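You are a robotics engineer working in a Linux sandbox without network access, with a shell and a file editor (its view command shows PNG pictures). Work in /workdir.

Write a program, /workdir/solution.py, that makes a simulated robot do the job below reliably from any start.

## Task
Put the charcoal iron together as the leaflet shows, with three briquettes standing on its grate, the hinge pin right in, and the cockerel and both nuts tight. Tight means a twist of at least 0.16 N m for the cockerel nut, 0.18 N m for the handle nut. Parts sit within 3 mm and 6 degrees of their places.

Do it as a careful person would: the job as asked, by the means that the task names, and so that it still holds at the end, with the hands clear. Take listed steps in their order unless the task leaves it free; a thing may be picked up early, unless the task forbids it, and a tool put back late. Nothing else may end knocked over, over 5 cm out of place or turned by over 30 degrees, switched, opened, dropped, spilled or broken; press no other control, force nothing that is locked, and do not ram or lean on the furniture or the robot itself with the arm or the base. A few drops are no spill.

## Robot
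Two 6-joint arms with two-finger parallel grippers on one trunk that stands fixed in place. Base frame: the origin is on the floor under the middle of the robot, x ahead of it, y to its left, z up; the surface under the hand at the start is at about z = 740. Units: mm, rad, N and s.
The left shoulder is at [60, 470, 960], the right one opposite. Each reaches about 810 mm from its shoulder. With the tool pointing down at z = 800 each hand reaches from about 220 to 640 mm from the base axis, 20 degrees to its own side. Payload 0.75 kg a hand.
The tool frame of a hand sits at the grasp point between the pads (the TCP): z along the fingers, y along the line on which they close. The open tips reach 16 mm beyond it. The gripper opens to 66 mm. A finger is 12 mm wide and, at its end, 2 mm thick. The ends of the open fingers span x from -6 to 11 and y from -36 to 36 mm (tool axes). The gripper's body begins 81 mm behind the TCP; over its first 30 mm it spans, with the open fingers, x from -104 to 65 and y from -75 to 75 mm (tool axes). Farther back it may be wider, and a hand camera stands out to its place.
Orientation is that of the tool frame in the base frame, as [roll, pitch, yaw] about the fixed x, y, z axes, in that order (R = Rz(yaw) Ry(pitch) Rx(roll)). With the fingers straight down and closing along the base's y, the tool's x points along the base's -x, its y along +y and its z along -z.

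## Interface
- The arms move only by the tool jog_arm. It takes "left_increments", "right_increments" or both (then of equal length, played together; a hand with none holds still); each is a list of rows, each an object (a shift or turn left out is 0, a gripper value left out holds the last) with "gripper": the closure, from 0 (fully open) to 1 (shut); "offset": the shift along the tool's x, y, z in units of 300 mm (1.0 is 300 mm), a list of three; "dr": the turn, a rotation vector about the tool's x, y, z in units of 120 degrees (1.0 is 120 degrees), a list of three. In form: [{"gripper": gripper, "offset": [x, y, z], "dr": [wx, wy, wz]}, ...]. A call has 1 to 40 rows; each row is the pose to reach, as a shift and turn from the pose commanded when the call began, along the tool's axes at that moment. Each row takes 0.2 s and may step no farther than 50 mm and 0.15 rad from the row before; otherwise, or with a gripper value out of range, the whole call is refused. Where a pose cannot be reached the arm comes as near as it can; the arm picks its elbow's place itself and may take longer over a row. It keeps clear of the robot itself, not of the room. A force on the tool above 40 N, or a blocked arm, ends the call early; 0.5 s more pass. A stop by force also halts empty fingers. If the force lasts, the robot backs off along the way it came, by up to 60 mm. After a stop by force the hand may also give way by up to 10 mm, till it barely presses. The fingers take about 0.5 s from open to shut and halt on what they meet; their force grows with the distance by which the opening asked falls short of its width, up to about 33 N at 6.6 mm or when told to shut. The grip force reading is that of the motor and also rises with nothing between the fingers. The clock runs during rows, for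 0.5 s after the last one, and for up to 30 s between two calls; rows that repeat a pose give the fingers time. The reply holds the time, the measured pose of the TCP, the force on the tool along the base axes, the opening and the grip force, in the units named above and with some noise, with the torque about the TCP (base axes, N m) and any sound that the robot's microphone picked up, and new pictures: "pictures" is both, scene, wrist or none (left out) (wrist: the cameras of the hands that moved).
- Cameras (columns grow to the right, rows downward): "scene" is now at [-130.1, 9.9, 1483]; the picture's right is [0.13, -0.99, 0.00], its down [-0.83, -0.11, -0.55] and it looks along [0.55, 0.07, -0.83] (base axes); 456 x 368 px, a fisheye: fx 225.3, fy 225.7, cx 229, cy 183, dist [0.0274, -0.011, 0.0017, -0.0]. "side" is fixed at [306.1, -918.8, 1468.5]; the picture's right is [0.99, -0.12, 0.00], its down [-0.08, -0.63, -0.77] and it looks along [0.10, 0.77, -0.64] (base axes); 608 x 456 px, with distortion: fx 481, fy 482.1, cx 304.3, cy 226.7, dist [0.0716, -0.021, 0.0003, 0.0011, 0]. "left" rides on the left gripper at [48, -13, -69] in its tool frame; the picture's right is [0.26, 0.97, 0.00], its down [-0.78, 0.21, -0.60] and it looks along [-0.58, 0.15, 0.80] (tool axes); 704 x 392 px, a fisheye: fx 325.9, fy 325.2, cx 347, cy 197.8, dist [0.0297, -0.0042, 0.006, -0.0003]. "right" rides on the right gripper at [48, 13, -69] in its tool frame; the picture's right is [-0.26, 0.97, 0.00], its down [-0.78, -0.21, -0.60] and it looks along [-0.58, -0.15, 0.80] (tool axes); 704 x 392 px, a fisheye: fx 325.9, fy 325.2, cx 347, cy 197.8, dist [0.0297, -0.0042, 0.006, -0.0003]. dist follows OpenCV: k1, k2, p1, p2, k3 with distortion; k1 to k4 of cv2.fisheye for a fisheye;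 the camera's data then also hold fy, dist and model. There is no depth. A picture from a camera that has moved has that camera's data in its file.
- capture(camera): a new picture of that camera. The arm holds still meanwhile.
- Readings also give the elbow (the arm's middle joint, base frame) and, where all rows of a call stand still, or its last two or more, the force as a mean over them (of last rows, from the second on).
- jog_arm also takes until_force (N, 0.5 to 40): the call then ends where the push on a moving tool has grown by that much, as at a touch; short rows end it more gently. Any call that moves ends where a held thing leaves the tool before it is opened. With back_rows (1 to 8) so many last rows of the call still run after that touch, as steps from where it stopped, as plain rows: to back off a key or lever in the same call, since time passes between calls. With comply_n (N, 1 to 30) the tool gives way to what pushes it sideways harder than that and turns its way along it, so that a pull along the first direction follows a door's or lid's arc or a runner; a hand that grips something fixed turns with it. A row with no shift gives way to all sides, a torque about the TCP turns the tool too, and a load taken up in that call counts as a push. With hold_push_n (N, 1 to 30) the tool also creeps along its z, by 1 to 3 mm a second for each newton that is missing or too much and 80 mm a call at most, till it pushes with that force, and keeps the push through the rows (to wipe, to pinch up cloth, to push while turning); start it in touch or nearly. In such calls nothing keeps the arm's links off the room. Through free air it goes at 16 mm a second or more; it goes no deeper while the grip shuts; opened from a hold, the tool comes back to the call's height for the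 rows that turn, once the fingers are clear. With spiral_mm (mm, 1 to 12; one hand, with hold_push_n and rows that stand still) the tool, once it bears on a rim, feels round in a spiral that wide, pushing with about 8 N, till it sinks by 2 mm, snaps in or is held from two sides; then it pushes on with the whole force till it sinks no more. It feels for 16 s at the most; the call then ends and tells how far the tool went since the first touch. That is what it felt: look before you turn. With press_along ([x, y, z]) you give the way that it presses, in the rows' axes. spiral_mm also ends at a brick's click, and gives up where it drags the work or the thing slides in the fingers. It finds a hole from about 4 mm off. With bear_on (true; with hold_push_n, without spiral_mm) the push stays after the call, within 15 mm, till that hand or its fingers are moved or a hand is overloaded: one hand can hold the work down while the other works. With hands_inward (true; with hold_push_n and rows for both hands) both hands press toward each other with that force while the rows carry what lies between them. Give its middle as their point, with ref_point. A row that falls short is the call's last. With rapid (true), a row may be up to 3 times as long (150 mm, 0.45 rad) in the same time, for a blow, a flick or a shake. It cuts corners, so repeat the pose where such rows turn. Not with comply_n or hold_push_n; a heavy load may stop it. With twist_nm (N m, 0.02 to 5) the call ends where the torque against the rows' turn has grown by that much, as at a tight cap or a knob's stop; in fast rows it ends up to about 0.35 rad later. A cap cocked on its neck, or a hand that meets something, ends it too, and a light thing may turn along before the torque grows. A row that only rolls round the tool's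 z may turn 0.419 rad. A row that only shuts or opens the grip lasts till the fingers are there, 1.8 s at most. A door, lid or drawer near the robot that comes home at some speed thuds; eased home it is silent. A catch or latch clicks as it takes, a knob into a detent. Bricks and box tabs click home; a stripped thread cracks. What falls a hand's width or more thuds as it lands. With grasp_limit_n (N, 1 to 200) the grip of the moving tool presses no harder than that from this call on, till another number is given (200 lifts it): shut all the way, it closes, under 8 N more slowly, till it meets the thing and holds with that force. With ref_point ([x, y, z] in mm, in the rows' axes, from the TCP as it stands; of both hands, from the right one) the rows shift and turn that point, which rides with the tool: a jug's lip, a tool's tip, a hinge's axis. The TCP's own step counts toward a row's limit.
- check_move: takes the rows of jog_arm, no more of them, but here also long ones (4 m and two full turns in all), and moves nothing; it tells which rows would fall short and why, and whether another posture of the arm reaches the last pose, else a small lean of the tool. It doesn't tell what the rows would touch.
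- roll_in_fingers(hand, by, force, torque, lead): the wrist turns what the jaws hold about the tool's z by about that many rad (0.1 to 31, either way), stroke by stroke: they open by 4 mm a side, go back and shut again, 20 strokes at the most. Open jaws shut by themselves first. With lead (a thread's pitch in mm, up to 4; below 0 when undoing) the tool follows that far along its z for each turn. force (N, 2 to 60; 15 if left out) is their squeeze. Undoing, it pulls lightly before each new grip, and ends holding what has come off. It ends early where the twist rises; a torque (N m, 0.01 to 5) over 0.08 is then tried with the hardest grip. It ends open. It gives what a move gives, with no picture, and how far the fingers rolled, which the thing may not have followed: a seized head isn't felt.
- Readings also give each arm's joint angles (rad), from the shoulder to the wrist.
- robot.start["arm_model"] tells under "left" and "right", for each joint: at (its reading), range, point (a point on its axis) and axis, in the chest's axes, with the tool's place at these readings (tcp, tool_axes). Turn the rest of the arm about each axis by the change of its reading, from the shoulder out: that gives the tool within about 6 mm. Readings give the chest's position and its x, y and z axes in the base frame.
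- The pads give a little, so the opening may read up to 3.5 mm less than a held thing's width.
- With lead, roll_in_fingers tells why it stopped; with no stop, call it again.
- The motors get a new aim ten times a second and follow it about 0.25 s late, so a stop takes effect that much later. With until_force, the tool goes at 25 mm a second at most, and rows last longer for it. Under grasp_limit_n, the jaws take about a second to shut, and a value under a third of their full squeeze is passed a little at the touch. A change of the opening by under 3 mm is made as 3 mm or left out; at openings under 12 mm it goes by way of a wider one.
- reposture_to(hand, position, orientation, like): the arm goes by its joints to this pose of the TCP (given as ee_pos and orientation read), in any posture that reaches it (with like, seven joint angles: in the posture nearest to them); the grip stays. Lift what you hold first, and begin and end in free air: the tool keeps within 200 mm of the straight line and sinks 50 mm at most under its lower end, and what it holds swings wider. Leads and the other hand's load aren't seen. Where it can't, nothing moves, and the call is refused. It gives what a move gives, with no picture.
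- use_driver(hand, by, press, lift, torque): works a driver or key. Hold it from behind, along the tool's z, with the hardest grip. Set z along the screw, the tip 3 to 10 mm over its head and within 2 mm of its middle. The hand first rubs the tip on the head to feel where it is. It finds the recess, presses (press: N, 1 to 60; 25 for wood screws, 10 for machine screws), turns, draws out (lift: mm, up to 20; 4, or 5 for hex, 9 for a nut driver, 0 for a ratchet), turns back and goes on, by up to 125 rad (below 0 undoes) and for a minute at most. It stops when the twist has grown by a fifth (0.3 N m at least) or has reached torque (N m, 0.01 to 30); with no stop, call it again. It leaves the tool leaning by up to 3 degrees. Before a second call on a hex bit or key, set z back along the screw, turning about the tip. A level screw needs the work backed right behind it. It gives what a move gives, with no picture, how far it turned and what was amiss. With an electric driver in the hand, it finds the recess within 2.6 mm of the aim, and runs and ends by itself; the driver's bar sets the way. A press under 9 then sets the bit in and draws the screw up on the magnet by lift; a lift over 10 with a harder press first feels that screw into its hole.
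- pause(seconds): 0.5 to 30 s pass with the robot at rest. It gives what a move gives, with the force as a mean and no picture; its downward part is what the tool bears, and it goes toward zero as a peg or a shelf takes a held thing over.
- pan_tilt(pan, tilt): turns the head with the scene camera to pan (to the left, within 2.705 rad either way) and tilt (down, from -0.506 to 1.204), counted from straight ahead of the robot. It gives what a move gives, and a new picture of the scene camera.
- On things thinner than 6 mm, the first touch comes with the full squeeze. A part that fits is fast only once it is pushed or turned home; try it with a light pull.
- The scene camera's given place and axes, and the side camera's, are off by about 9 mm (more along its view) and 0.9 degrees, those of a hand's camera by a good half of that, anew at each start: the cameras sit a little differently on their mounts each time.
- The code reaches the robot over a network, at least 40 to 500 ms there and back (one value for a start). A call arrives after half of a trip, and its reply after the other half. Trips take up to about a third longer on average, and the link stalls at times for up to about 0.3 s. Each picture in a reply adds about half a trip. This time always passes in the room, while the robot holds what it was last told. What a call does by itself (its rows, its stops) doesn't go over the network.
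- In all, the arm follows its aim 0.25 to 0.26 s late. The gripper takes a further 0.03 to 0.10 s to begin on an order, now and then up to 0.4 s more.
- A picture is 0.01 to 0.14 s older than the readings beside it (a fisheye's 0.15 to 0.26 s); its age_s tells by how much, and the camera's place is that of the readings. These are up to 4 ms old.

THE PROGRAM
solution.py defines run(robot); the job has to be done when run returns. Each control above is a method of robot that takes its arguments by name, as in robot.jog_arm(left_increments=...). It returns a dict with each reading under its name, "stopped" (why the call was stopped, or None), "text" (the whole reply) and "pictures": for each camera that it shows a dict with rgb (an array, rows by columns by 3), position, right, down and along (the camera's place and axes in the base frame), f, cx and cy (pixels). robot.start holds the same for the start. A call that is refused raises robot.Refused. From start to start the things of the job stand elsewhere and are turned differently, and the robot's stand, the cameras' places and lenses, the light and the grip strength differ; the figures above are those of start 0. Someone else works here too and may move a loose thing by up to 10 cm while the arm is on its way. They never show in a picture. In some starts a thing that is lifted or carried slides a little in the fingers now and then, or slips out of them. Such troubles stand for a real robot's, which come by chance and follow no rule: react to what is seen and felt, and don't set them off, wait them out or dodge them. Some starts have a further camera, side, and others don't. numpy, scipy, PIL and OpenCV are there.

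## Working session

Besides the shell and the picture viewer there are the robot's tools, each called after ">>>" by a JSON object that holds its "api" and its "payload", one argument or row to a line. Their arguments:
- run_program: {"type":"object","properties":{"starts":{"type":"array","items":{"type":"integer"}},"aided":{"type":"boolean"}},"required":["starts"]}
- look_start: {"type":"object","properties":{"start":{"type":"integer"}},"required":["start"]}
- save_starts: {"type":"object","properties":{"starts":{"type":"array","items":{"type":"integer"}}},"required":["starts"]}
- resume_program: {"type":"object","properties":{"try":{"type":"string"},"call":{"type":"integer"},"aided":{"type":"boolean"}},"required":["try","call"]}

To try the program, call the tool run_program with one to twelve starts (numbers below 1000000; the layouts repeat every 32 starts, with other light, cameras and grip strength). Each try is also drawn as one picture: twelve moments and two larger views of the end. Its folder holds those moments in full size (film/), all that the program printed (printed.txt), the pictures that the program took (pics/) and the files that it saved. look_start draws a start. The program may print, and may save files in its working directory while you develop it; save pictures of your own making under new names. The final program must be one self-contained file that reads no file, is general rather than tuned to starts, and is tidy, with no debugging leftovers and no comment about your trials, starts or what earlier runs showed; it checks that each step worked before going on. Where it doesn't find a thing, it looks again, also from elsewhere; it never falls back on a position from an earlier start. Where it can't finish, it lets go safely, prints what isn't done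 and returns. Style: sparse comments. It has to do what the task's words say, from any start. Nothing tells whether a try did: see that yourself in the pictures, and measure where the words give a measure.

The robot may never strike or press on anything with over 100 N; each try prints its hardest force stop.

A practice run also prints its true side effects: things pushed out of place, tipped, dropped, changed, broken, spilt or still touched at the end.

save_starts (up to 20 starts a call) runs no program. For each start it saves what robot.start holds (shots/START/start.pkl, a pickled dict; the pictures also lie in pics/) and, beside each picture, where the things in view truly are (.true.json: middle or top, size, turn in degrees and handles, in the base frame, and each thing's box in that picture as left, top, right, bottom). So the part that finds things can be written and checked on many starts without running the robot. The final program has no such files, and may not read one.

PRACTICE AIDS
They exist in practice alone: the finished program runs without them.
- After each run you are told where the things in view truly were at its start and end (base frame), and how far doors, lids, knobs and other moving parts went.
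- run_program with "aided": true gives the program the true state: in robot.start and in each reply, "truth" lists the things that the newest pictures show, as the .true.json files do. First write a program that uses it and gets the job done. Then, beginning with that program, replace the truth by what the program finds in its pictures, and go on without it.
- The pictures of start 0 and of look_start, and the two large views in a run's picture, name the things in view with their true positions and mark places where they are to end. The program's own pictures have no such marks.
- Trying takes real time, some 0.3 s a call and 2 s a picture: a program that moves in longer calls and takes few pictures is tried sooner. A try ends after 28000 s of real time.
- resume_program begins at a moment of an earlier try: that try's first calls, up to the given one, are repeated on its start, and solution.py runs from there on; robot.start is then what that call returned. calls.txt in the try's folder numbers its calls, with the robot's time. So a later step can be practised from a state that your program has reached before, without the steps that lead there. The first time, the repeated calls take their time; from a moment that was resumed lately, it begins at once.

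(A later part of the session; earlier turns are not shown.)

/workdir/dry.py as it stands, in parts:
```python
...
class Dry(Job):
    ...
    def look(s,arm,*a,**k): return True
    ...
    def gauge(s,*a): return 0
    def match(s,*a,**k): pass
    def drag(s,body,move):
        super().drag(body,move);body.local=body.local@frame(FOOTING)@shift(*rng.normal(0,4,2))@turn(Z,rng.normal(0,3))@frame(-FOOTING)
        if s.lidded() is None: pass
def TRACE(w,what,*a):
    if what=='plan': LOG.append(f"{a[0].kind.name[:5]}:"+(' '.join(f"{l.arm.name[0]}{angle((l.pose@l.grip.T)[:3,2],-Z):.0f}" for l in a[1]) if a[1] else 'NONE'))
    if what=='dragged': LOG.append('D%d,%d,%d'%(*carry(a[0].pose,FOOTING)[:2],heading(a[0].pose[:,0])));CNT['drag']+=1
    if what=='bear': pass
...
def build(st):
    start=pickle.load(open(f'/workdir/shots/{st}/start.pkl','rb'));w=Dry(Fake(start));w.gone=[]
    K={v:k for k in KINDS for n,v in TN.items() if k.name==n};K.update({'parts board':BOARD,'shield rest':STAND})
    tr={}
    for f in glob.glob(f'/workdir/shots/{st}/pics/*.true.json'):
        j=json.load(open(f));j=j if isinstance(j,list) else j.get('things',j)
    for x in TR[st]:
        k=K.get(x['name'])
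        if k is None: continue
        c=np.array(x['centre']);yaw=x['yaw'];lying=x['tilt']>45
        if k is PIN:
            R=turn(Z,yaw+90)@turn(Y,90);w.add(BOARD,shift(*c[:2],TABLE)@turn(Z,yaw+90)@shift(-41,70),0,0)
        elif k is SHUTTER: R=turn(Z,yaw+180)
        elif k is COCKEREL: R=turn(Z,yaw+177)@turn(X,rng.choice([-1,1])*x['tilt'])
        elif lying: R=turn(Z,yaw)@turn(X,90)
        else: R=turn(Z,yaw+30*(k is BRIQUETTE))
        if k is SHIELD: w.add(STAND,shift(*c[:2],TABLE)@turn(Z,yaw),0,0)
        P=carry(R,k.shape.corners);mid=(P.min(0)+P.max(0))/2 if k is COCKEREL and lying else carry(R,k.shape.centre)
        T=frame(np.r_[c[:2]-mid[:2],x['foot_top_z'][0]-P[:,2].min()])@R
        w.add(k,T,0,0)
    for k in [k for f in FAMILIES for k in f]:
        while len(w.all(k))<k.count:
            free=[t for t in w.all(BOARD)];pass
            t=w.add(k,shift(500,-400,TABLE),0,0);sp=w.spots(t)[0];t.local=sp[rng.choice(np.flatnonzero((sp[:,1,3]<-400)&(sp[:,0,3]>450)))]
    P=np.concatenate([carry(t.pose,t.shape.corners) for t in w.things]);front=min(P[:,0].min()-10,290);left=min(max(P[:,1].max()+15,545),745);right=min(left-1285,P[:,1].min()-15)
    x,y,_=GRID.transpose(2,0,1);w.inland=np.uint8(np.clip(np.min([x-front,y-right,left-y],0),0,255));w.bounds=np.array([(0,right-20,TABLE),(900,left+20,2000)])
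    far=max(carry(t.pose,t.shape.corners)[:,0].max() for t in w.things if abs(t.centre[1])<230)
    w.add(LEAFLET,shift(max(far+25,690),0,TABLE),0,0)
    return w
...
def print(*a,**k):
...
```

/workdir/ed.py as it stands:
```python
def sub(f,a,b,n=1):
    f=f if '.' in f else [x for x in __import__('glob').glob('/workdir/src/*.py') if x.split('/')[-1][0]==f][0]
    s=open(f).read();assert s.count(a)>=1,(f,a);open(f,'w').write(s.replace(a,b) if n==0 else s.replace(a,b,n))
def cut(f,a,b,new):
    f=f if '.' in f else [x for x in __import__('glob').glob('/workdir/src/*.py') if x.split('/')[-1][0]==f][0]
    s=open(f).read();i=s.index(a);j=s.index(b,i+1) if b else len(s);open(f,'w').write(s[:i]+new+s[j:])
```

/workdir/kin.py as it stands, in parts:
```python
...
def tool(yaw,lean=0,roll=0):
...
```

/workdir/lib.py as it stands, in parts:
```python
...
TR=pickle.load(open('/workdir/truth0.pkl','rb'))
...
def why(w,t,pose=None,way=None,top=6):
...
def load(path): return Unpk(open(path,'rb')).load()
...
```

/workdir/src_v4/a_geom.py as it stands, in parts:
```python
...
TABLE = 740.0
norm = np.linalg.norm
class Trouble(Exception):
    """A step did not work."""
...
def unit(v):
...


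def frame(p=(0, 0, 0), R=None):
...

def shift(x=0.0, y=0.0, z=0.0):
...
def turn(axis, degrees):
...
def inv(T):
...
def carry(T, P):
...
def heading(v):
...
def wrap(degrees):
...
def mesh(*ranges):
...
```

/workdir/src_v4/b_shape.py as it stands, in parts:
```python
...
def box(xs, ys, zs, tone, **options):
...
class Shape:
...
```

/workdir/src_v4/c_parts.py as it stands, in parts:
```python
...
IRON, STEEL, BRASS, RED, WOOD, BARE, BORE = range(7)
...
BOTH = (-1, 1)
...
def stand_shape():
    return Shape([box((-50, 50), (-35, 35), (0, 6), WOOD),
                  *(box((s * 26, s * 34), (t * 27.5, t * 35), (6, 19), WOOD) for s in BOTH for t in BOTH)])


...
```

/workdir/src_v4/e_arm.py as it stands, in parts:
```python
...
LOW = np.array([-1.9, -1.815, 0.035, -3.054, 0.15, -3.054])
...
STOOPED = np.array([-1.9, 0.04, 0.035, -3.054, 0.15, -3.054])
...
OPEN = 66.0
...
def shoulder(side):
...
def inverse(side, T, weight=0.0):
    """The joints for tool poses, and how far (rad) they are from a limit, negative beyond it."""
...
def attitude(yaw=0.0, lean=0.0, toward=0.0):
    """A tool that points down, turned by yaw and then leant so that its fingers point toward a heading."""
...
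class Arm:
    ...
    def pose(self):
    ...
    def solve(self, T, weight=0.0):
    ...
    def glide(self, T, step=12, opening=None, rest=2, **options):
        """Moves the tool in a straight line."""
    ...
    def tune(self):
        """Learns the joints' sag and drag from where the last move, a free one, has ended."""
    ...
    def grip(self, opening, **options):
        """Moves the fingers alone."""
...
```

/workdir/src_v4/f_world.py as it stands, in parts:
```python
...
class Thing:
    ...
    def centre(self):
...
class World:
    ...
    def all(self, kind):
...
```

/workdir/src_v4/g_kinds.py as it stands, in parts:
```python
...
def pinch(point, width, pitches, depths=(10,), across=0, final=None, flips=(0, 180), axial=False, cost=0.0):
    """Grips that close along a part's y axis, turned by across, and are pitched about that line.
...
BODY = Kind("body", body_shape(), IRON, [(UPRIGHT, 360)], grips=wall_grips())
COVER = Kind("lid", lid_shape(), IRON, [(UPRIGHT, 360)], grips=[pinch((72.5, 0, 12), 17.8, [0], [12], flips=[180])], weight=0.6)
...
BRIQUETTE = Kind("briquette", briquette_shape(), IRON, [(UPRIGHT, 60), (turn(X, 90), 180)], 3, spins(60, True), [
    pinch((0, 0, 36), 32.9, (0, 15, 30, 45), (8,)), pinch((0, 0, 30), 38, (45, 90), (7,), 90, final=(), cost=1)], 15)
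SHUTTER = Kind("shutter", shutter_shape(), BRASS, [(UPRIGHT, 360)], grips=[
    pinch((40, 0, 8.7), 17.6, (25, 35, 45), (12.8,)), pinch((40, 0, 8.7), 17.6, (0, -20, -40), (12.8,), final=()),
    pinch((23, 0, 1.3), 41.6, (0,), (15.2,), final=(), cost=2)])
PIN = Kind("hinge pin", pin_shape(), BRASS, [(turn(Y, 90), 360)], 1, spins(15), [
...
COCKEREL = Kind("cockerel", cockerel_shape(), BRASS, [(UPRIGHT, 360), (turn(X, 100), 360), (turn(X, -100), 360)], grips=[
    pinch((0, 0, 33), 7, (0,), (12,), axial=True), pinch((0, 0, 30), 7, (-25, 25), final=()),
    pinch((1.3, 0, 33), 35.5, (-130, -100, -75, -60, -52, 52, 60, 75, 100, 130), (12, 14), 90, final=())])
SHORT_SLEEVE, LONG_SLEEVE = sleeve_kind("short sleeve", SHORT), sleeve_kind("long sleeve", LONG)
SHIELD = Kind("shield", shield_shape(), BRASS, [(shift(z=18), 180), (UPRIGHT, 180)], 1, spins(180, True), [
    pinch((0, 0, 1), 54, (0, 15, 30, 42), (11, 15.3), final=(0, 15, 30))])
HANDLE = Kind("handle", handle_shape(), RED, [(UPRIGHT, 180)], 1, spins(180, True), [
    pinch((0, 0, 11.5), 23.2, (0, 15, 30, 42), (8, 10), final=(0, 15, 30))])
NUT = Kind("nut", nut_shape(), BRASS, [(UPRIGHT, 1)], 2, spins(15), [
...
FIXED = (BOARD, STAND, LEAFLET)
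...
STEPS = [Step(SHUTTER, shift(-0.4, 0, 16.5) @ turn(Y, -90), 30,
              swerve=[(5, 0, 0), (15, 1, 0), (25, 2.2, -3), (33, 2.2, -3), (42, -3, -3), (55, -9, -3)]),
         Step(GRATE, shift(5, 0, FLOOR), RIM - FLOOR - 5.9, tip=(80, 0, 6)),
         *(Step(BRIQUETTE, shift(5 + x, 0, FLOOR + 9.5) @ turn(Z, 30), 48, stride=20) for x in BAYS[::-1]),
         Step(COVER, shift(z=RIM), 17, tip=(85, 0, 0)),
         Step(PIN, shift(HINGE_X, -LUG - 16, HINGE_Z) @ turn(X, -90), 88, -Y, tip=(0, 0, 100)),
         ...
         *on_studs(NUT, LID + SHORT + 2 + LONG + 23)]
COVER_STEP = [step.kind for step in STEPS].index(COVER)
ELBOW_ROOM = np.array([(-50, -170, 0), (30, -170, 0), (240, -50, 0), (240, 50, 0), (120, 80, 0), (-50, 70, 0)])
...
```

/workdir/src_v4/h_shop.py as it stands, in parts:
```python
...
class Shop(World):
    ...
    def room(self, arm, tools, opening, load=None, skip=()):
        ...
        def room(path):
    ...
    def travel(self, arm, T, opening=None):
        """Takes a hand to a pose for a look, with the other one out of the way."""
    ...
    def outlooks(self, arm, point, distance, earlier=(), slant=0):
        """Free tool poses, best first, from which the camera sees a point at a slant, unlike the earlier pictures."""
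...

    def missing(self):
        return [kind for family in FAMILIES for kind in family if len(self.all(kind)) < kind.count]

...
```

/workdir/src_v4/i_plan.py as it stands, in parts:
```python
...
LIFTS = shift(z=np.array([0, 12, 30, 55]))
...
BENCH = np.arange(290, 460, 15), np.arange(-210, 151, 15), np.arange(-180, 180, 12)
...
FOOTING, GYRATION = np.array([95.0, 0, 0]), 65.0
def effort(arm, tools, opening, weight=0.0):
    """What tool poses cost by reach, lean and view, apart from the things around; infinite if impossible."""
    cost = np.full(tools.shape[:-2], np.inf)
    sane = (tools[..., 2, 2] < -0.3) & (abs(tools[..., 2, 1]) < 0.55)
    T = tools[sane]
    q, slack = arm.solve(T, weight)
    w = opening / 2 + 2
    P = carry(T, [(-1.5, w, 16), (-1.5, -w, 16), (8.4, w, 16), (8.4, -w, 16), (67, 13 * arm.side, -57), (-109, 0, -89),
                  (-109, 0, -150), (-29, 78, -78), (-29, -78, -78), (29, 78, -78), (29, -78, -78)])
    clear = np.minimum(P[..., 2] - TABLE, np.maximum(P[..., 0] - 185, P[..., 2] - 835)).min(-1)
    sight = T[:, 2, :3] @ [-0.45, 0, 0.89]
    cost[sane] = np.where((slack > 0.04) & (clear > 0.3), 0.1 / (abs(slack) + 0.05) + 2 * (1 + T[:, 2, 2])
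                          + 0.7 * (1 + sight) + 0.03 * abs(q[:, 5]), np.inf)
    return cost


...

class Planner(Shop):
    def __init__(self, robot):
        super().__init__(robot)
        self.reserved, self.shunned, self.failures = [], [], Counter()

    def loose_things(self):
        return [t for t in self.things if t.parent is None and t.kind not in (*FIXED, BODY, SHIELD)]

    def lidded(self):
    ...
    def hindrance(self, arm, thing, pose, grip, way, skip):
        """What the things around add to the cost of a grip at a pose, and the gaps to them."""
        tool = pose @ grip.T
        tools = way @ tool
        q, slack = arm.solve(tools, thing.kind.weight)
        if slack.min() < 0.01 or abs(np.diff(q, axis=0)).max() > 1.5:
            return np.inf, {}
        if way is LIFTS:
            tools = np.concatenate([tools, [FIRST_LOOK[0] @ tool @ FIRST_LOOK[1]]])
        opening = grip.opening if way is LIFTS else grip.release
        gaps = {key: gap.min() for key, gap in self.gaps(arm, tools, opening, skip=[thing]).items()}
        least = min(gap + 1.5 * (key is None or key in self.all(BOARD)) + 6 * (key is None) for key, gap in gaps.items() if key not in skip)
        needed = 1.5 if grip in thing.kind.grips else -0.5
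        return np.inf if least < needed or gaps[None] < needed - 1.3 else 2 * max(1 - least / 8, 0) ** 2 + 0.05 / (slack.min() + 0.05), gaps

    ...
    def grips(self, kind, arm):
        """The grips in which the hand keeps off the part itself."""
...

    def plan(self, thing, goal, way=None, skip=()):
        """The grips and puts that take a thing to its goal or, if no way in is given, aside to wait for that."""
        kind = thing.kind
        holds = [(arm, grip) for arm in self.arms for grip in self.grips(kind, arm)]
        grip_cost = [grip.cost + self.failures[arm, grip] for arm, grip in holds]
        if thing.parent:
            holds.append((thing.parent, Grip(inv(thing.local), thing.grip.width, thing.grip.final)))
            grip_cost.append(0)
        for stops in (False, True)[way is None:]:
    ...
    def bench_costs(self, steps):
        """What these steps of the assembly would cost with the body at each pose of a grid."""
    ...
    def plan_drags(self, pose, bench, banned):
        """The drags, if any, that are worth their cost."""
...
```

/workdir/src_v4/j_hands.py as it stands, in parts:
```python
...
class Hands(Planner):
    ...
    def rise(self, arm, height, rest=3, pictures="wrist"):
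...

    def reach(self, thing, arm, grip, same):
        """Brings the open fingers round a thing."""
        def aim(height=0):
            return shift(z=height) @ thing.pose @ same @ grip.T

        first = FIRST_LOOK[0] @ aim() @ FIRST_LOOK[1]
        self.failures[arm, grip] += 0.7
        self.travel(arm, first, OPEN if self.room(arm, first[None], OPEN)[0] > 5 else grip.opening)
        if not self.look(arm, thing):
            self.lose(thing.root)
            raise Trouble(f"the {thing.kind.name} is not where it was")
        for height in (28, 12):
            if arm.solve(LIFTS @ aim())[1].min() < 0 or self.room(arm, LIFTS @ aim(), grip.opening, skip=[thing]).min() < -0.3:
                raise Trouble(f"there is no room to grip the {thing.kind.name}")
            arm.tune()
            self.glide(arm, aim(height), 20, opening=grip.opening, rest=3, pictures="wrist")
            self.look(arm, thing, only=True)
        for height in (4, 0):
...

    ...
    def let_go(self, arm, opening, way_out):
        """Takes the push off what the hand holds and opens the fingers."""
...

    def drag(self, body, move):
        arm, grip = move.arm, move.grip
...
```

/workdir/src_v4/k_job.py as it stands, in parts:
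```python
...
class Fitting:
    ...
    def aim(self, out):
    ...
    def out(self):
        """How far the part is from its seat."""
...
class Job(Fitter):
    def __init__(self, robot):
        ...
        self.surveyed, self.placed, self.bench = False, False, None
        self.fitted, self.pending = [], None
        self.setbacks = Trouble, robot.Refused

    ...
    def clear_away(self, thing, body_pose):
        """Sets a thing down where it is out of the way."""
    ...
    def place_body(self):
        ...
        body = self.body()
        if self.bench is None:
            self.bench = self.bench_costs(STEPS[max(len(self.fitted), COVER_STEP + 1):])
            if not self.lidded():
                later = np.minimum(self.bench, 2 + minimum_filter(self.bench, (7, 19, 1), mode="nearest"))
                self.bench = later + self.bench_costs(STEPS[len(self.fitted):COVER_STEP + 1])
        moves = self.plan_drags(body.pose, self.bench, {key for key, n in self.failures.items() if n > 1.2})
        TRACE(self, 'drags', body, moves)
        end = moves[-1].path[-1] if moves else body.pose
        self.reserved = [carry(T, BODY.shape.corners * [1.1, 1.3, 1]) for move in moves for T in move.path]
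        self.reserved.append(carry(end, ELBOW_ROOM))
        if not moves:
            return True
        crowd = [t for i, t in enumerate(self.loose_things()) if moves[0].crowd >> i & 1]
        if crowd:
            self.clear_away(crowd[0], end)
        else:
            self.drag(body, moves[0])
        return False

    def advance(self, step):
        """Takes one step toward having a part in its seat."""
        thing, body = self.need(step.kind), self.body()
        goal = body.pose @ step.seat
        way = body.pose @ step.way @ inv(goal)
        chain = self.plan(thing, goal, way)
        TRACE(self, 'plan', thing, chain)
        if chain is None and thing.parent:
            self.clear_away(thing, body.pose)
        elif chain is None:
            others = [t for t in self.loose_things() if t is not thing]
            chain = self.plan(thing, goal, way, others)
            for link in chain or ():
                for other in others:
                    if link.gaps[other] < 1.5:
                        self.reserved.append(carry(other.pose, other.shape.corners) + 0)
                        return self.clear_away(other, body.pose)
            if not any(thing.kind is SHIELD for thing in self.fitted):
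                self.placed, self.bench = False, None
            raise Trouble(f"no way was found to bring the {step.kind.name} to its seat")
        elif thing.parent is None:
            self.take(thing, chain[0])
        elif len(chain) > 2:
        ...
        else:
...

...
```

```bash
cd /workdir && export OMP_NUM_THREADS=1 && python3 - <<'E'
from ed import *
sub('dry.py',"x['foot_top_z'][0]-P[:,2].min()])@R","(x['foot_top_z'][0] if k is not COCKEREL else 740+8*(c[2]>755 and lying) if lying else x['foot_top_z'][0])-P[:,2].min()])@R")
sub('g',"""    pinch((23, 0, 1.3), 41.6""","""    pinch((40, 0, 9.3), 11.3, (0, -25, 25, -45, 45), (12.8,), 90, final=(), cost=0.5),
    pinch((23, 0, 1.3), 41.6""")
E
cat > reach.py <<'E'
exec(open('/workdir/dry.py').read().split("if __name__")[0])
for st in range(32):
    LOG=[];CNT=Counter();w=build(st);out=[]
    for t in w.things:
        if t.kind in FIXED or t.kind is BODY: continue
        ok=0;best=np.inf
        for arm in w.arms:
            for g in w.grips(t.kind,arm):
                c=effort(arm,t.pose@t.kind.same@g.T,g.opening,t.kind.weight)
                for s in np.argsort(c)[:8]:
                    if np.isfinite(c[s]) and ok<2:
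                        best=min(best,c[s]);e,_=w.hindrance(arm,t,t.pose@t.kind.same[s],g,LIFTS,());ok+=np.isfinite(e)
        if ok<2: out.append(f"{t.kind.name}{t.centre.round()} ok{ok} c{best:.1f}")
    print(st,out,flush=True)
E
time python3 reach.py
```

```text
0 ['lid[281. 122. 791.] ok1 c0.3']
1 ['shutter[ 546. -100.  746.] ok1 c0.6', 'lid[337. 234. 791.] ok1 c0.4']
2 ['lid[337. 276. 791.] ok1 c0.4']
3 ['lid[319. 356. 791.] ok1 c0.5']
4 ['shutter[ 644. -148.  746.] ok0 c0.7', 'lid[318. 256. 791.] ok1 c0.4']
5 ['lid[310. 339. 791.] ok1 c0.5']
6 ['lid[388. 314. 791.] ok1 c0.4', 'shield[ 653. -241.  759.] ok0 cinf', 'long sleeve[ 786. -346.  759.] ok1 c2.5']
7 ['lid[298. 313. 791.] ok1 c0.4']
8 ['lid[352. 467. 791.] ok1 c0.4']
9 ['lid[303. 261. 791.] ok1 c0.4']
10 ['lid[351. 258. 791.] ok1 c0.4', 'long sleeve[ 642. -118.  759.] ok0 c0.9', 'cockerel[ 284. -292.  751.] ok0 c0.3']
11 ['lid[286. 412. 791.] ok0 c0.6']
12 ['lid[381. 356. 791.] ok1 c0.4', 'shield[ 637. -243.  759.] ok0 cinf']
13 ['lid[378. 344. 791.] ok1 c0.4']
14 ['lid[320. 325. 791.] ok1 c0.5', 'cockerel[ 368. -329.  750.] ok0 c0.2']
15 ['lid[323. 407. 791.] ok1 c0.5']
16 ['lid[314. 237. 791.] ok1 c0.4']
17 ['lid[317. 284. 791.] ok1 c0.4']
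18 ['lid[342. 212. 791.] ok1 c0.4']
19 ['lid[327. 266. 791.] ok1 c0.4', 'handle[603. -53. 752.] ok0 cinf']
20 ['lid[372. 310. 791.] ok1 c0.4', 'shield[ 662. -152.  759.] ok0 cinf']
21 ['lid[291. 172. 791.] ok1 c0.4']
22 ['lid[324. 258. 791.] ok1 c0.4']
23 ['lid[337. 273. 791.] ok1 c0.4']
24 ['lid[342. 199. 791.] ok1 c0.3']
25 ['briquette[586.  20. 762.] ok0 c1.2', 'lid[273. 156. 791.] ok1 c0.4']
26 ['shutter[680. -99. 746.] ok0 cinf', 'lid[381. 349. 791.] ok1 c0.4']
27 ['lid[390. 418. 791.] ok1 c0.4']
28 ['lid[324. 221. 791.] ok1 c0.4']
29 ['lid[306. 395. 791.] ok0 c0.5']
30 ['lid[351. 329. 791.] ok1 c0.4']
31 ['lid[313. 202. 791.] ok1 c0.4']
real	0m22.839s
user	0m20.681s
sys	0m0.191s
```

```bash
cd /workdir && export OMP_NUM_THREADS=1 && cat > x3.py <<'E'
exec(open('/workdir/dry.py').read().split("if __name__")[0])
LOG=[];CNT=Counter()
for st in range(32):
    for x in TR[st]:
        c=np.array(x['centre']);s=min(BOTH,key=lambda s:norm((c-shoulder(s))[:2]));d=(c-shoulder(s))[:2]
        if x['name'] in('heat shield','wooden handle','air shutter') and norm(d)>590: print(st,x['name'],c.round(),'dist',norm(d).round(),'axis vs radial',wrap(x['yaw']-heading(d)).round())
ims=[]
for st,k in((11,COVER),(29,COVER),(10,LONG_SLEEVE),(10,COCKEREL),(14,COCKEREL),(4,SHUTTER),(25,BRIQUETTE)):
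    w=build(st);print(st)
    for t in w.all(k): why(w,t,top=2)
E
python3 x3.py; grep -h -o '"name": "[^"]*"' shots/6/pics/*.true.json | sort | uniq -c
```

```text
0 air shutter [ 730. -362.  746.] dist 679.0 axis vs radial -61.0
1 air shutter [ 546. -100.  746.] dist 611.0 axis vs radial 153.0
2 air shutter [ 636. -179.  746.] dist 645.0 axis vs radial -168.0
4 air shutter [ 644. -148.  746.] dist 667.0 axis vs radial -22.0
6 heat shield [ 653. -241.  759.] dist 636.0 axis vs radial -112.0
8 air shutter [441.   6. 746.] dist 600.0 axis vs radial -57.0
8 heat shield [ 565. -160.  759.] dist 593.0 axis vs radial -117.0
9 air shutter [ 593. -155.  746.] dist 619.0 axis vs radial 72.0
12 heat shield [ 637. -243.  759.] dist 620.0 axis vs radial -91.0
13 air shutter [ 627. -118.  746.] dist 667.0 axis vs radial -58.0
13 heat shield [ 629. -255.  759.] dist 608.0 axis vs radial -130.0
14 air shutter [ 643. -325.  746.] dist 601.0 axis vs radial 26.0
16 heat shield [ 639. -277.  759.] dist 610.0 axis vs radial -119.0
17 air shutter [ 609. -171.  746.] dist 625.0 axis vs radial 143.0
19 wooden handle [603. -53. 752.] dist 685.0 axis vs radial -130.0
20 heat shield [ 662. -152.  759.] dist 681.0 axis vs radial -89.0
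22 air shutter [ 687. -326.  746.] dist 643.0 axis vs radial -163.0
24 wooden handle [619. 109. 752.] dist 665.0 axis vs radial -44.0
25 air shutter [ 570. -122.  746.] dist 617.0 axis vs radial -35.0
26 air shutter [680. -99. 746.] dist 723.0 axis vs radial 48.0
26 heat shield [ 597. -203.  759.] dist 600.0 axis vs radial -123.0
27 heat shield [ 680. -149.  759.] dist 698.0 axis vs radial -148.0
28 heat shield [ 643. -344.  759.] dist 596.0 axis vs radial -98.0
29 air shutter [ 704. -286.  746.] dist 670.0 axis vs radial -43.0
31 heat shield [ 639. -230.  759.] dist 627.0 axis vs radial -127.0
11
  lid [286. 412. 791.] 1 options
     l g0 w17.8 lean0 c0.6 einf 
29
  lid [306. 395. 791.] 1 options
     l g0 w17.8 lean0 c0.5 einf 
10
  long sleeve [ 309. -147.  759.] 256 options
     r g1 w16.2 lean0 c0.2 e0.1 table23.0 platform23.3
     r g0 w16.2 lean0 c0.2 e0.1 table23.0 platform23.3
  long sleeve [ 642. -118.  759.] 37 options
     r g5 w16.2 lean30 c1.5 einf body-0.3 table21.3
     r g4 w16.2 lean30 c1.1 einf body-0.7 table21.4
10
  cockerel [ 284. -292.  751.] 16 options
     r g13 w35.5 lean6 c0.3 einf board-0.0 table8.0
     r g11 w35.5 lean6 c0.4 einf board-0.0 table8.0
14
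  cockerel [ 367. -324.  750.] 10 options
     r g11 w35.5 lean5 c0.6 einf board-1.7 table6.3
     r g13 w35.5 lean5 c0.4 einf board-1.7 table6.3
4
  shutter [ 644. -148.  746.] 6 options
     r g1 w17.6 lean25 c1.0 einf body-1.5 table3.7
     r g0 w17.6 lean25 c0.7 einf body-1.6 table3.7
25
  briquette [464. 344. 762.] 57 options
     l g2 w32.9 lean15 c0.3 e0.1 grate23.3 table27.0
     l g2 w32.9 lean15 c0.3 e0.1 grate23.3 table27.0
  briquette [566. 155. 762.] 22 options
     l g3 w32.9 lean15 c0.5 e0.1 body21.6 grate24.0
     l g2 w32.9 lean15 c0.5 e0.2 body8.6 grate23.3
  briquette [586.  20. 762.] 7 options
     l g7 w32.9 lean45 c1.7 einf body-4.9 shutter22.7
     l g7 w32.9 lean45 c1.7 einf body-7.0 briquette14.9
      4 "name": "air shutter"
     12 "name": "charcoal briquette"
      4 "name": "charcoal iron body"
      4 "name": "cockerel nut"
      4 "name": "fire grate"
      4 "name": "handle nut"
      4 "name": "heat shield"
      4 "name": "hinge pin"
      4 "name": "iron lid"
      8 "name": "long sleeve"
      8 "name": "short sleeve"
      4 "name": "wooden handle"
```

```bash
cd /workdir && ls runs/008_start7/pics | sed -n 24,90p | tr '\n' ' '; ls runs/023_start18/dbg runs/027_start18/dbg | tr '\n' ' ' | cut -c1-1500; grep -n "shield" runs/027_start18/trace.txt | head -20
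```

```text
026_right.png 031_right.json 031_right.png 036_right.json 036_right.png 042_right.json 042_right.png 048_right.json 048_right.png 053_right.json 053_right.png 056_right.json 056_right.png 058_right.json 058_right.png 063_right.json 063_right.png 066_right.json 066_right.png 071_right.json 071_right.png 076_right.json 076_right.png 078_right.json 078_right.png 086_left.json 086_left.png 089_left.json 089_left.png 091_left.json 091_left.png 093_left.json 093_left.png 096_left.json 096_left.png 098_left.json 098_left.png 100_left.json 100_left.png 104_right.json 104_right.png 106_right.json 106_right.png 108_right.json 108_right.png 111_right.json 111_right.png 113_right.json 113_right.png 115_right.json 115_right.png 117_right.json 117_right.png runs/023_start18/dbg: 0358.jpg 0359.jpg 0360.jpg 0369.jpg 0370.jpg 0372.jpg 0373.jpg 0374.jpg 0378.jpg 0379.jpg 0386.jpg 0388.jpg 0389.jpg 0390.jpg 0397.jpg 0398.jpg 0401.jpg 0402.jpg 0403.jpg 0411.jpg 0413.jpg 0417.jpg 0418.jpg 0419.jpg 0423.jpg 0424.jpg 0425.jpg 0426.jpg 0428.jpg 0429.jpg 0435.jpg 0436.jpg 0437.jpg 0439.jpg 0440.jpg 0448.jpg 0452.jpg 0453.jpg 0454.jpg 0463.jpg 0464.jpg 0466.jpg 0467.jpg 0468.jpg 0472.jpg 0475.jpg 0476.jpg 0477.jpg 0479.jpg 0480.jpg 0498.jpg 0501.jpg 0502.jpg 0503.jpg 0507.jpg 0509.jpg 0516.jpg 0519.jpg 0520.jpg 0521.jpg 0529.jpg 0530.jpg 0531.jpg 0537.jpg 0540.jpg 0541.jpg 0542.jpg 0546.jpg 0547.jpg 0554.jpg 0555.jpg 0556.jpg 0557.jpg 0563.jpg  runs/027_start18/dbg: 0501.jpg 0502.jpg 0503.jpg 0507.jpg 0509.jpg 0516.jpg 0519.jpg 0520.jpg 0521.jpg 0525.jpg 0527.jpg 0534.jpg 0536.jpg 0537.jpg 0538.jpg 0542.jpg 0546.jpg 0547.jpg 0548.jpg 0626.jpg 0628.jpg 0629.jpg 0630.jpg 0634.jpg 0635.jpg 0636.jpg 0637.jpg 0652.jpg 0654.jpg 0655.jpg 0656.jpg 0660.jpg 0662.jpg 0663.jpg 0664.jpg 0679.jpg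 0680.jpg 0681.jpg 0682.jpg 0686.jpg 0689.jpg 0690.jpg 0691.jpg 0693.jpg 0694.jpg 0707.jpg 0708.jpg 0709.jpg 0710.jpg 0714.jpg 0715.jpg 0716.jpg 0717.jpg 0732.jpg 0733.jpg 0734.jpg 0735.jpg 0739.jpg 0741.jpg 0742.jpg 0743.jpg 0758.jpg 0761.jpg 0762.jpg 0763.jpg 0767.jpg 0770.jpg 0771.jpg 0772.jpg 0790.jpg 0793.jpg 0794.jpg 0795.jpg 0799.jpg 0802.jpg 0803.jpg 0804.jpg 0859.jpg 0860.jpg 0861.jpg 0862.jpg 0863.jpg 0867.jpg 0870.jpg 0871.jpg 0872.jpg 0928.jpg 
125:679 1642s plan shield[ 570. -366.  759.] r15@[ 570. -366.] r15@[330. -98.]
126:680 1648s look r shield:0.91[ 0.2  0.3 -0.2][-1.8  0.2  0.1]
127:681 1650s look r shield:0.90[-0.2  0.1 -0.3][-1.1 -0.2  0. ]
128:682 1652s look r shield:0.90[-0.4  0.  -0. ][-0.6 -0.1  0. ]
131:686 1658s look r shield:0.81[-0.1  0.1 -0.1][-0.7 -0.1 -0. ]
133:686 1658s plan shield[ 568. -367.  810.] r15@[ 568. -367.] r15@[330. -98.]
134:689 1673s look r lid:- shield:0.93[ 0.  0. -0.][-0.4 -0.1 -0.1]
135:690 1677s look r lid:0.60[-0.1 -0.1 -0.2][-0.  -0.1  0.3] shield:0.88[-0.1  0.   0. ][-0.2  0.1  0. ]
136:691 1680s look r lid:0.77[ 0.1 -0.3 -0.8][ 0.2 -0.1 -0.1] shield:0.92[ 0.1 -0.   0.1][-0.2  0.   0. ]
137:693 1685s look r lid:- shield:0.93[ 0.1  0.  -0. ][-0.1 -0.1 -0.1]
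138:694 1687s look r lid:- shield:0.93[0. 0. 0.][-0.1 -0.  -0. ]
149:707 1710s look r shield:0.96[ 0.8 -0.4 -0.3][-0.3  0.2  0.4]
150:707 1710s seated shield[331. -98. 843.] [ 0.5 -0.3 -0.1] [-0.1 -0.1  0.4] score0.96 n505 share0.85
```

```bash
cd /workdir && python3 - <<'E'
import cv2,numpy as np
ims=[cv2.imread(f'runs/027_start18/dbg/{n}.jpg') for n in('0680','0686')]
a=cv2.imread('runs/008_start7/pics/076_right.png')[::-1,::-1];b=cv2.imread('runs/008_start7/pics/071_right.png')[::-1,::-1]
ims2=[cv2.resize(x,ims[0].shape[1::-1],interpolation=cv2.INTER_CUBIC) for x in(a,b)]
cv2.imwrite('v/a.png',cv2.resize(np.vstack([np.hstack(ims),np.hstack(ims2)]),None,fx=.9,fy=.9))
E
```

```text
(no output)
```

View /workdir/v/a.png

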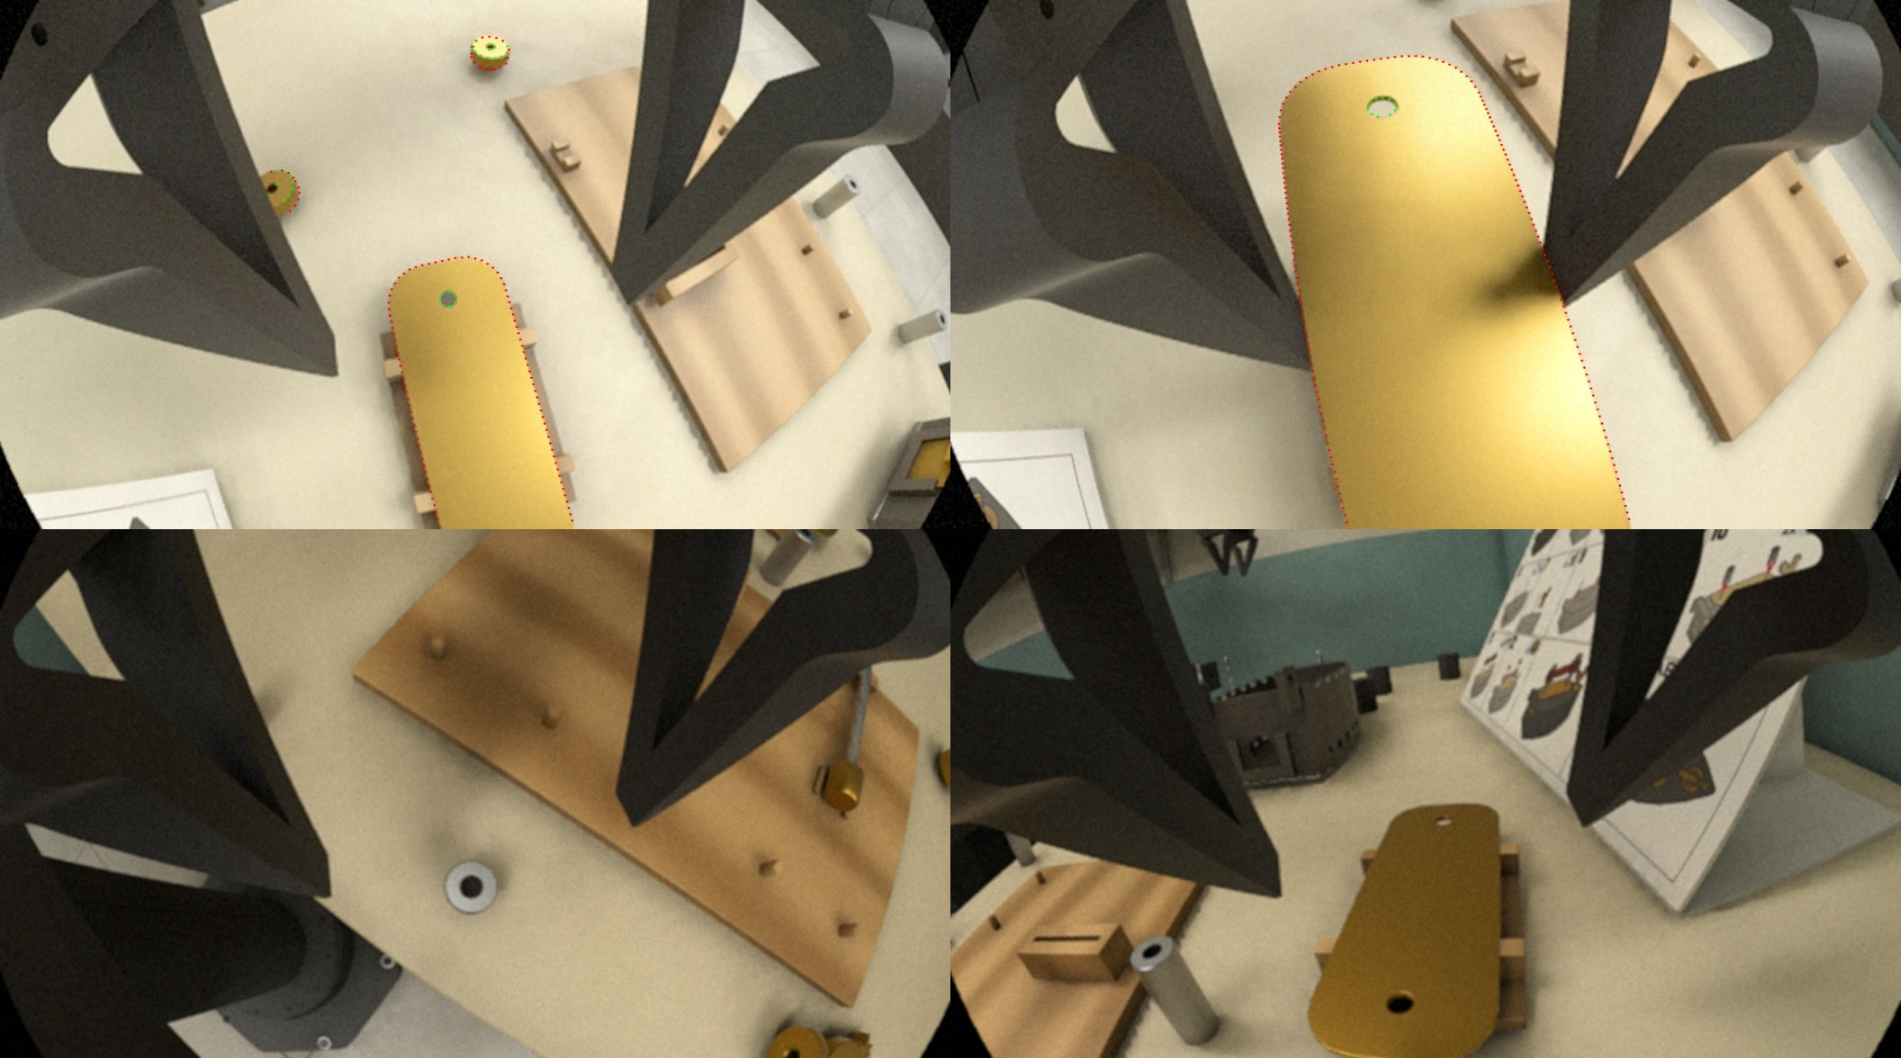

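```bash
cd /workdir && export OMP_NUM_THREADS=1 && python3 - <<'E'
exec(open('lib.py').read())
for st in (11,29,7,15,27,8):
    x=next(x for x in TR[st] if x['name']=='iron lid');T=shift(*x['centre'][:2],782)@turn(Z,x['yaw'])@frame(-COVER.shape.centre*[1,1,0])
    print(st,x['centre'],x['foot_top_z'],inverse(-1,LIFTS@T@COVER.grips[0].T)[0][:,:2].T.round(2).tolist(), os.path.exists(f'worlds/{st}.pkl') and load(f'worlds/{st}.pkl').bounds[1][1]-20)
print(os.listdir('worlds'))
for f in os.listdir('worlds'):
    if f.endswith('.pkl'):
        st=int(f[:-4]);w=load('worlds/'+f);C=np.array([x['centre'] for x in TR[st%32]]);print(st,(w.bounds[1][1]-20).round(),C[:,1].max().round(),C[:,1].min().round(),next(x for x in TR[st%32] if x['name']=='iron lid')['centre'])
E
```

```text
11 [286.0, 412.0, 792.0] [740.0, 843.0] [[0.12, 0.12, 0.12, 0.12], [0.02, -0.02, -0.09, -0.17]] False
29 [306.0, 395.0, 792.0] [740.0, 843.0] [[0.18, 0.18, 0.18, 0.18], [0.08, 0.03, -0.02, -0.1]] False
7 [298.0, 313.0, 792.0] [740.0, 843.0] [[0.67, 0.67, 0.67, 0.67], [0.2, 0.16, 0.11, 0.05]] False
15 [323.0, 407.0, 792.0] [740.0, 843.0] [[0.12, 0.12, 0.12, 0.12], [0.12, 0.08, 0.02, -0.05]] 749.0
27 [390.0, 418.0, 792.0] [740.0, 843.0] [[0.07, 0.07, 0.07, 0.07], [0.27, 0.24, 0.19, 0.14]] 755.0
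8 [352.0, 467.0, 792.0] [740.0, 843.0] [[0.11, 0.11, 0.11, 0.11], [0.18, 0.14, 0.09, 0.03]] 752.0
['2.pkl', '23.pkl', '15.pkl', '12.pkl', '4.pkl', '6.pkl', '27.pkl', '8.pkl', '9.pkl', '1.pkl', '5.pkl', '18.pkl']
2 650.0 406.0 -403.0 [337.0, 276.0, 792.0]
23 593.0 409.0 -565.0 [337.0, 273.0, 792.0]
15 749.0 468.0 -391.0 [323.0, 407.0, 792.0]
12 644.0 468.0 -541.0 [381.0, 356.0, 792.0]
4 650.0 431.0 -504.0 [318.0, 256.0, 792.0]
6 692.0 388.0 -479.0 [388.0, 314.0, 792.0]
27 755.0 495.0 -407.0 [390.0, 418.0, 792.0]
8 752.0 471.0 -411.0 [352.0, 467.0, 792.0]
9 650.0 401.0 -534.0 [303.0, 261.0, 792.0]
1 644.0 392.0 -484.0 [337.0, 234.0, 792.0]
5 695.0 492.0 -424.0 [310.0, 339.0, 792.0]
18 548.0 337.0 -568.0 [342.0, 212.0, 792.0]
```

```bash
cd /workdir && export OMP_NUM_THREADS=1 && python3 - <<'E'
from ed import *
sub('dry.py',"left=min(max(P[:,1].max()+15,545),745);","left=min(max(P[:,1].max()+15,545,w.all(COVER)[0].centre[1]+300),755);w.arms[0].low=LOW if left>630 else STOOPED;")
sub('dry.py',"    def match(s,*a,**k): pass\n","""    def match(s,*a,**k): pass
    def snap(s,arm): return None
    def lose(s,t): assert t.parent is None;LOG.append('lost')
    def rake(s,t):
        a=s.arms[1];super().rake(t);LOG.append('RAKE');i=unit((shoulder(1)-t.centre)*[1,1,0]);d=wrap(2*(heading(i)-heading(t.pose[:,0])))/2
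        t.local=frame(t.centre+20*i)@turn(Z,np.sign(d)*min(abs(d),35))@frame(-t.centre)@t.local
""")
sub('g',"""    pinch((23, 0, 1.3), 41.6""","""    pinch((40, 0, 9.3), 20.4, (-45, 45), (12.8,), 45, final=(), cost=2),
    pinch((40, 0, 9.3), 20.4, (-45, 45), (12.8,), -45, final=(), cost=2),
    pinch((23, 0, 1.3), 41.6""")
sub('g',"""(12, 14), 90, final=())])""","""(12, 14), 90, final=()),
    pinch((0, 0, 4), 25, (-125, -100, -75, 75, 100, 125), (11,), 90, final=(), cost=2)])""")
sub('g',"""(8, 10), final=(0, 15, 30))])""","""(8, 10), final=(0, 15, 30)),
    pinch((-50, 0, 11.5), 23, (0, -20, 20, -42, 42), (8,), final=(), cost=1)])""")
sub('c',"""*(box((s * 26, s * 34), (t * 27.5, t * 35), (6, 19), WOOD) for s in BOTH for t in BOTH)])""","""*(box((s * 26, s * 34), (-35, 35), (6, 18), WOOD) for s in BOTH)])""")
sub('c',"""    return Shape([box((-50, 50), (-35, 35), (0, 6), WOOD),
                  *(box""","""    return Shape([box((-50, 50), (-35, 35), (0, 6), WOOD), *(box""")
# effort: soft platform margin
sub('i',"""    clear = np.minimum(P[..., 2] - TABLE, np.maximum(P[..., 0] - 185, P[..., 2] - 835)).min(-1)
""","""    platform = np.maximum(P[..., 0] - 185, P[..., 2] - 835).min(-1)
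    clear = np.minimum(P[..., 2].min(-1) - TABLE, platform)
""")
sub('i',"""+ 0.7 * (1 + sight) + 0.03 * abs(q[:, 5]), np.inf)""","""+ 0.7 * (1 + sight) + 0.03 * abs(q[:, 5]) + np.maximum(2 - platform / 8, 0), np.inf)""")
sub('i',"""        self.reserved, self.shunned, self.failures = [], [], Counter()
""","""        self.reserved, self.shunned, self.stuck, self.failures = [], [], [], Counter()
""")
sub('i',"""t.kind not in (*FIXED, BODY, SHIELD)]""","""t.kind not in (*FIXED, BODY, SHIELD) and t not in self.stuck]""")
sub('i',"""        opening = grip.opening if way is LIFTS else grip.release
        gaps = {key: gap.min() for key, gap in self.gaps(arm, tools, opening, skip=[thing]).items()}""","""        gaps = {key: gap.min() for key, gap in self.gaps(arm, tools, grip.release, skip=[thing]).items()}""")
sub('i',"2 * max(1 - least / 8, 0) ** 2","2.5 * max(1 - least / 10, 0) ** 2")
# hands
sub('j',"""    def reach(self, thing, arm, grip, same):""","""    def fitting_opening(self, arm, thing, grip, tool):
        \"\"\"How wide the fingers may stand round a thing.\"\"\"
        gaps = self.gaps(arm, LIFTS @ tool, grip.opening, skip=[thing]) if arm.held is None else self.gaps(arm, tool[None], grip.opening, thing)
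        return grip.opening if min(gap.min() for key, gap in gaps.items() if key) > 1.5 else grip.release

    def reach(self, thing, arm, grip, same):""")
E
grep -n "grip.opening" src/j_hands.py src/k_job.py
```

```text
src/j_hands.py:17:        gaps = self.gaps(arm, LIFTS @ tool, grip.opening, skip=[thing]) if arm.held is None else self.gaps(arm, tool[None], grip.opening, thing)
src/j_hands.py:18:        return grip.opening if min(gap.min() for key, gap in gaps.items() if key) > 1.5 else grip.release
src/j_hands.py:27:        self.travel(arm, first, OPEN if self.room(arm, first[None], OPEN)[0] > 5 else grip.opening)
src/j_hands.py:32:            if arm.solve(LIFTS @ aim())[1].min() < 0 or self.room(arm, LIFTS @ aim(), grip.opening, skip=[thing]).min() < -0.3:
src/j_hands.py:35:            self.glide(arm, aim(height), 20, opening=grip.opening, rest=3, pictures="wrist")
src/j_hands.py:49:            arm.grip(max(grip.opening, min(arm.gap + 6, OPEN)))
src/j_hands.py:88:        arm.grip(opening)
src/j_hands.py:99:        if min(gap[0] for key, gap in self.gaps(arm, aim()[None], thing.grip.opening, thing).items() if key) < 0:
src/j_hands.py:109:        self.let_go(arm, thing.grip.opening, Z)
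src/j_hands.py:137:        arm.grip(grip.opening + 6)
src/k_job.py:158:            arm.grip(opening)
src/k_job.py:173:        arm.grip(opening)
```

```bash
cd /workdir && export OMP_NUM_THREADS=1 && python3 - <<'E'
from ed import *
cut('j',"    def fitting_opening(","    def reach(",'''    def spread_for(self, arm, thing, grip, tool):
        """How wide the fingers may stand round a thing."""
        gaps = self.gaps(arm, LIFTS @ tool, grip.opening, skip=[thing])
        return grip.opening if min(gap.min() for key, gap in gaps.items() if key) > 1.5 else grip.release

''')
sub('j',"""            if arm.solve(LIFTS @ aim())[1].min() < 0 or self.room(arm, LIFTS @ aim(), grip.opening, skip=[thing]).min() < -0.3:
""","""            opening = self.spread_for(arm, thing, grip, aim())
            if arm.solve(LIFTS @ aim())[1].min() < 0 or self.room(arm, LIFTS @ aim(), opening, skip=[thing]).min() < -0.8:
""")
sub('j',"self.glide(arm, aim(height), 20, opening=grip.opening,","self.glide(arm, aim(height), 20, opening=opening,")
sub('j',"self.gaps(arm, aim()[None], thing.grip.opening, thing)","self.gaps(arm, aim()[None], thing.grip.release, thing)")
sub('j',"self.let_go(arm, thing.grip.opening, Z)","self.let_go(arm, self.spread_for(arm, thing, thing.grip, aim()), Z)")
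sub('j',"    def drag(self, body, move):",'''    def rake(self, thing):
        """Hooks the nearer end of a long thing with the shut fingers, and swings it toward the arm."""
        arm = self.arms[int(thing.centre[1] < 0)]
        inward = unit((shoulder(arm.side) - thing.centre) * [1, 1, 0])
        yaw, lean = mesh(range(0, 360, 90), range(15, 48, 4))
        tools = attitude(heading(-inward) + yaw, lean, heading(-inward)) @ shift(-3.4, 0, -16)
        for height in (60, 20, 0):
            along, across = (axis * np.sign(axis @ inward) for axis in thing.pose[:3, :2].T)
            tip = thing.centre + (thing.shape.half[0] - 18) * along - (thing.shape.half[1] + 12) * across - 6 * Z
            ways = frame(tip + [60 * Z, 0 * Z, 55 * across, 55 * across + 50 * Z])[:, None] @ tools
            free = np.min([self.room(arm, T, 0, skip=[thing]) for T in ways], 0) > 2
            best = (free & (arm.solve(ways)[1].min(0) > 0.02)).argmax()
            if not free[best] or arm.solve(ways[:, best])[1].min() < 0.02:
                raise Trouble(f"the {thing.kind.name} is out of reach")
            if height == 60:
                self.travel(arm, ways[0, best], 0)
                self.look(arm, thing)
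                tools = tools[best, None]
            else:
                arm.tune()
                self.glide(arm, shift(z=height) @ ways[1, 0])
        self.glide(arm, ways[2, 0], 6)
        self.glide(arm, frame(-6 * across) @ ways[2, 0])
        self.rise(arm, 50)
        self.lose(thing)

    def drag(self, body, move):''')
cut('k',"        if self.bench is None:","    def advance(",'''        if self.bench is None:
            self.bench = self.bench_costs(STEPS[max(len(self.fitted), COVER_STEP + 1):])
            if not self.lidded():
                later = np.minimum(self.bench, 2 + minimum_filter(self.bench, (7, 19, 1), mode="nearest"))
                self.bench = later + self.bench_costs(STEPS[len(self.fitted):COVER_STEP + 1])
        moves = self.plan_drags(body.pose, self.bench + spoilt(self.awkward), {key for key, n in self.failures.items() if n > 1.2})
        TRACE(self, 'drags', body, moves)
        end = moves[-1].path[-1] if moves else body.pose
        self.reserved = [carry(T, BODY.shape.corners * [1.1, 1.3, 1]) for move in moves for T in move.path]
        self.reserved.append(carry(end, ELBOW_ROOM))
        crowds = [[t for i, t in enumerate(self.loose_things()) if move.crowd >> i & 1] for move in moves]
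        movable = next((t for crowd in crowds for t in crowd if self.plan(t, self.goal(t.kind, end))), None)
        if movable:
            self.clear_away(movable, end)
        elif moves and crowds[0]:
            self.stuck += crowds[0]
        else:
            self.stuck = []
            for move in moves[:1]:
                self.drag(body, move)
        return not moves

    def make_way(self, step, thing):
        """Does something about a part that no way leads from to its seat."""
        body = self.body()
        goal = body.pose @ step.seat
        others = [t for t in self.loose_things() if t is not thing]
        for link in self.plan(thing, goal, body.pose @ step.way @ inv(goal), others) or ():
            for other in others:
                if link.gaps[other] < 1.5:
                    self.reserved.append(carry(other.pose, other.shape.corners))
                    return self.clear_away(other, body.pose)
        if thing.kind in (SHIELD, HANDLE) and not self.within_reach(thing):
            return self.rake(thing)
        if step.number <= SHIELD_STEP and thing in self.examined:
            self.awkward.append(body.pose)
            self.placed, self.bench = False, None
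        self.examined.append(thing)
        self.examine(thing)
        raise Trouble(f"no way was found to bring the {step.kind.name} to its seat")

''')
cut('k',"""            others = [t for t in self.loose_things() if t is not thing]
            chain =""","        elif thing.parent is None:\n            self.take","            self.make_way(step, thing)\n")
sub('k',"self.fitted, self.pending = [], None","self.fitted, self.pending, self.examined, self.awkward = [], None, [], []")
sub('g',"COVER_STEP = [step.kind for step in STEPS].index(COVER)","COVER_STEP, SHIELD_STEP = map([step.kind for step in STEPS].index, (COVER, SHIELD))")
sub('i',"class Planner(Shop):",'''def spoilt(poses):
    """What it costs to leave the body near poses in which it could not be worked on."""
    x, y, yaw = np.meshgrid(*BENCH, indexing="ij")
    return sum(12 * np.exp(-((x - p[0]) ** 2 + (y - p[1]) ** 2) / 50 ** 2 - (wrap(yaw - heading(T[:, 0])) / 30) ** 2)
               for T in poses for p in [carry(T, FOOTING)])


class Planner(Shop):''')
sub('i',"    def plan(self, thing,",'''    def within_reach(self, thing):
        return any(np.isfinite(effort(arm, LIFTS[:, None] @ thing.pose @ thing.kind.same @ grip.T, grip.opening).max(0)).any()
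                   for arm in self.arms for grip in self.grips(thing.kind, arm))

    def plan(self, thing,''')
sub('h',"    def missing(self):",'''    def examine(self, thing):
        """Takes a close look at a thing and what is around it."""
        arm = self.arms[int(thing.centre[1] < 0)]
        self.travel(arm, next(self.outlooks(arm, thing.centre, 180), arm.pose), OPEN)
        if not self.look(arm, thing):
            self.lose(thing)

    def missing(self):''')
E
python3 reach.py | sed "s/'lid[^']*ok1[^']*'//"; (python3 dry.py 0,1,2,3,4,5,6,7 > dry0.txt 2>&1 &) ; (python3 dry.py 20,19,12,26,10,14,25,11 > dry1.txt 2>&1 &)
```

```text
0 []
1 []
2 []
3 []
4 ['shutter[ 644. -148.  746.] ok1 c0.7', ]
5 []
6 [, 'shield[ 653. -241.  759.] ok0 cinf', 'long sleeve[ 786. -346.  759.] ok1 c2.5']
7 []
8 []
9 []
10 [, 'long sleeve[ 642. -118.  759.] ok0 c0.9']
11 []
12 [, 'shield[ 637. -243.  759.] ok0 cinf']
13 []
14 []
15 []
16 []
17 []
18 []
19 [, 'handle[603. -53. 752.] ok0 cinf']
20 [, 'shield[ 662. -152.  759.] ok0 cinf']
21 []
22 []
23 []
24 []
25 ['briquette[586.  20. 762.] ok0 c1.2', ]
26 ['shutter[680. -99. 746.] ok0 c1.3', ]
27 []
28 []
29 []
30 []
31 []
```

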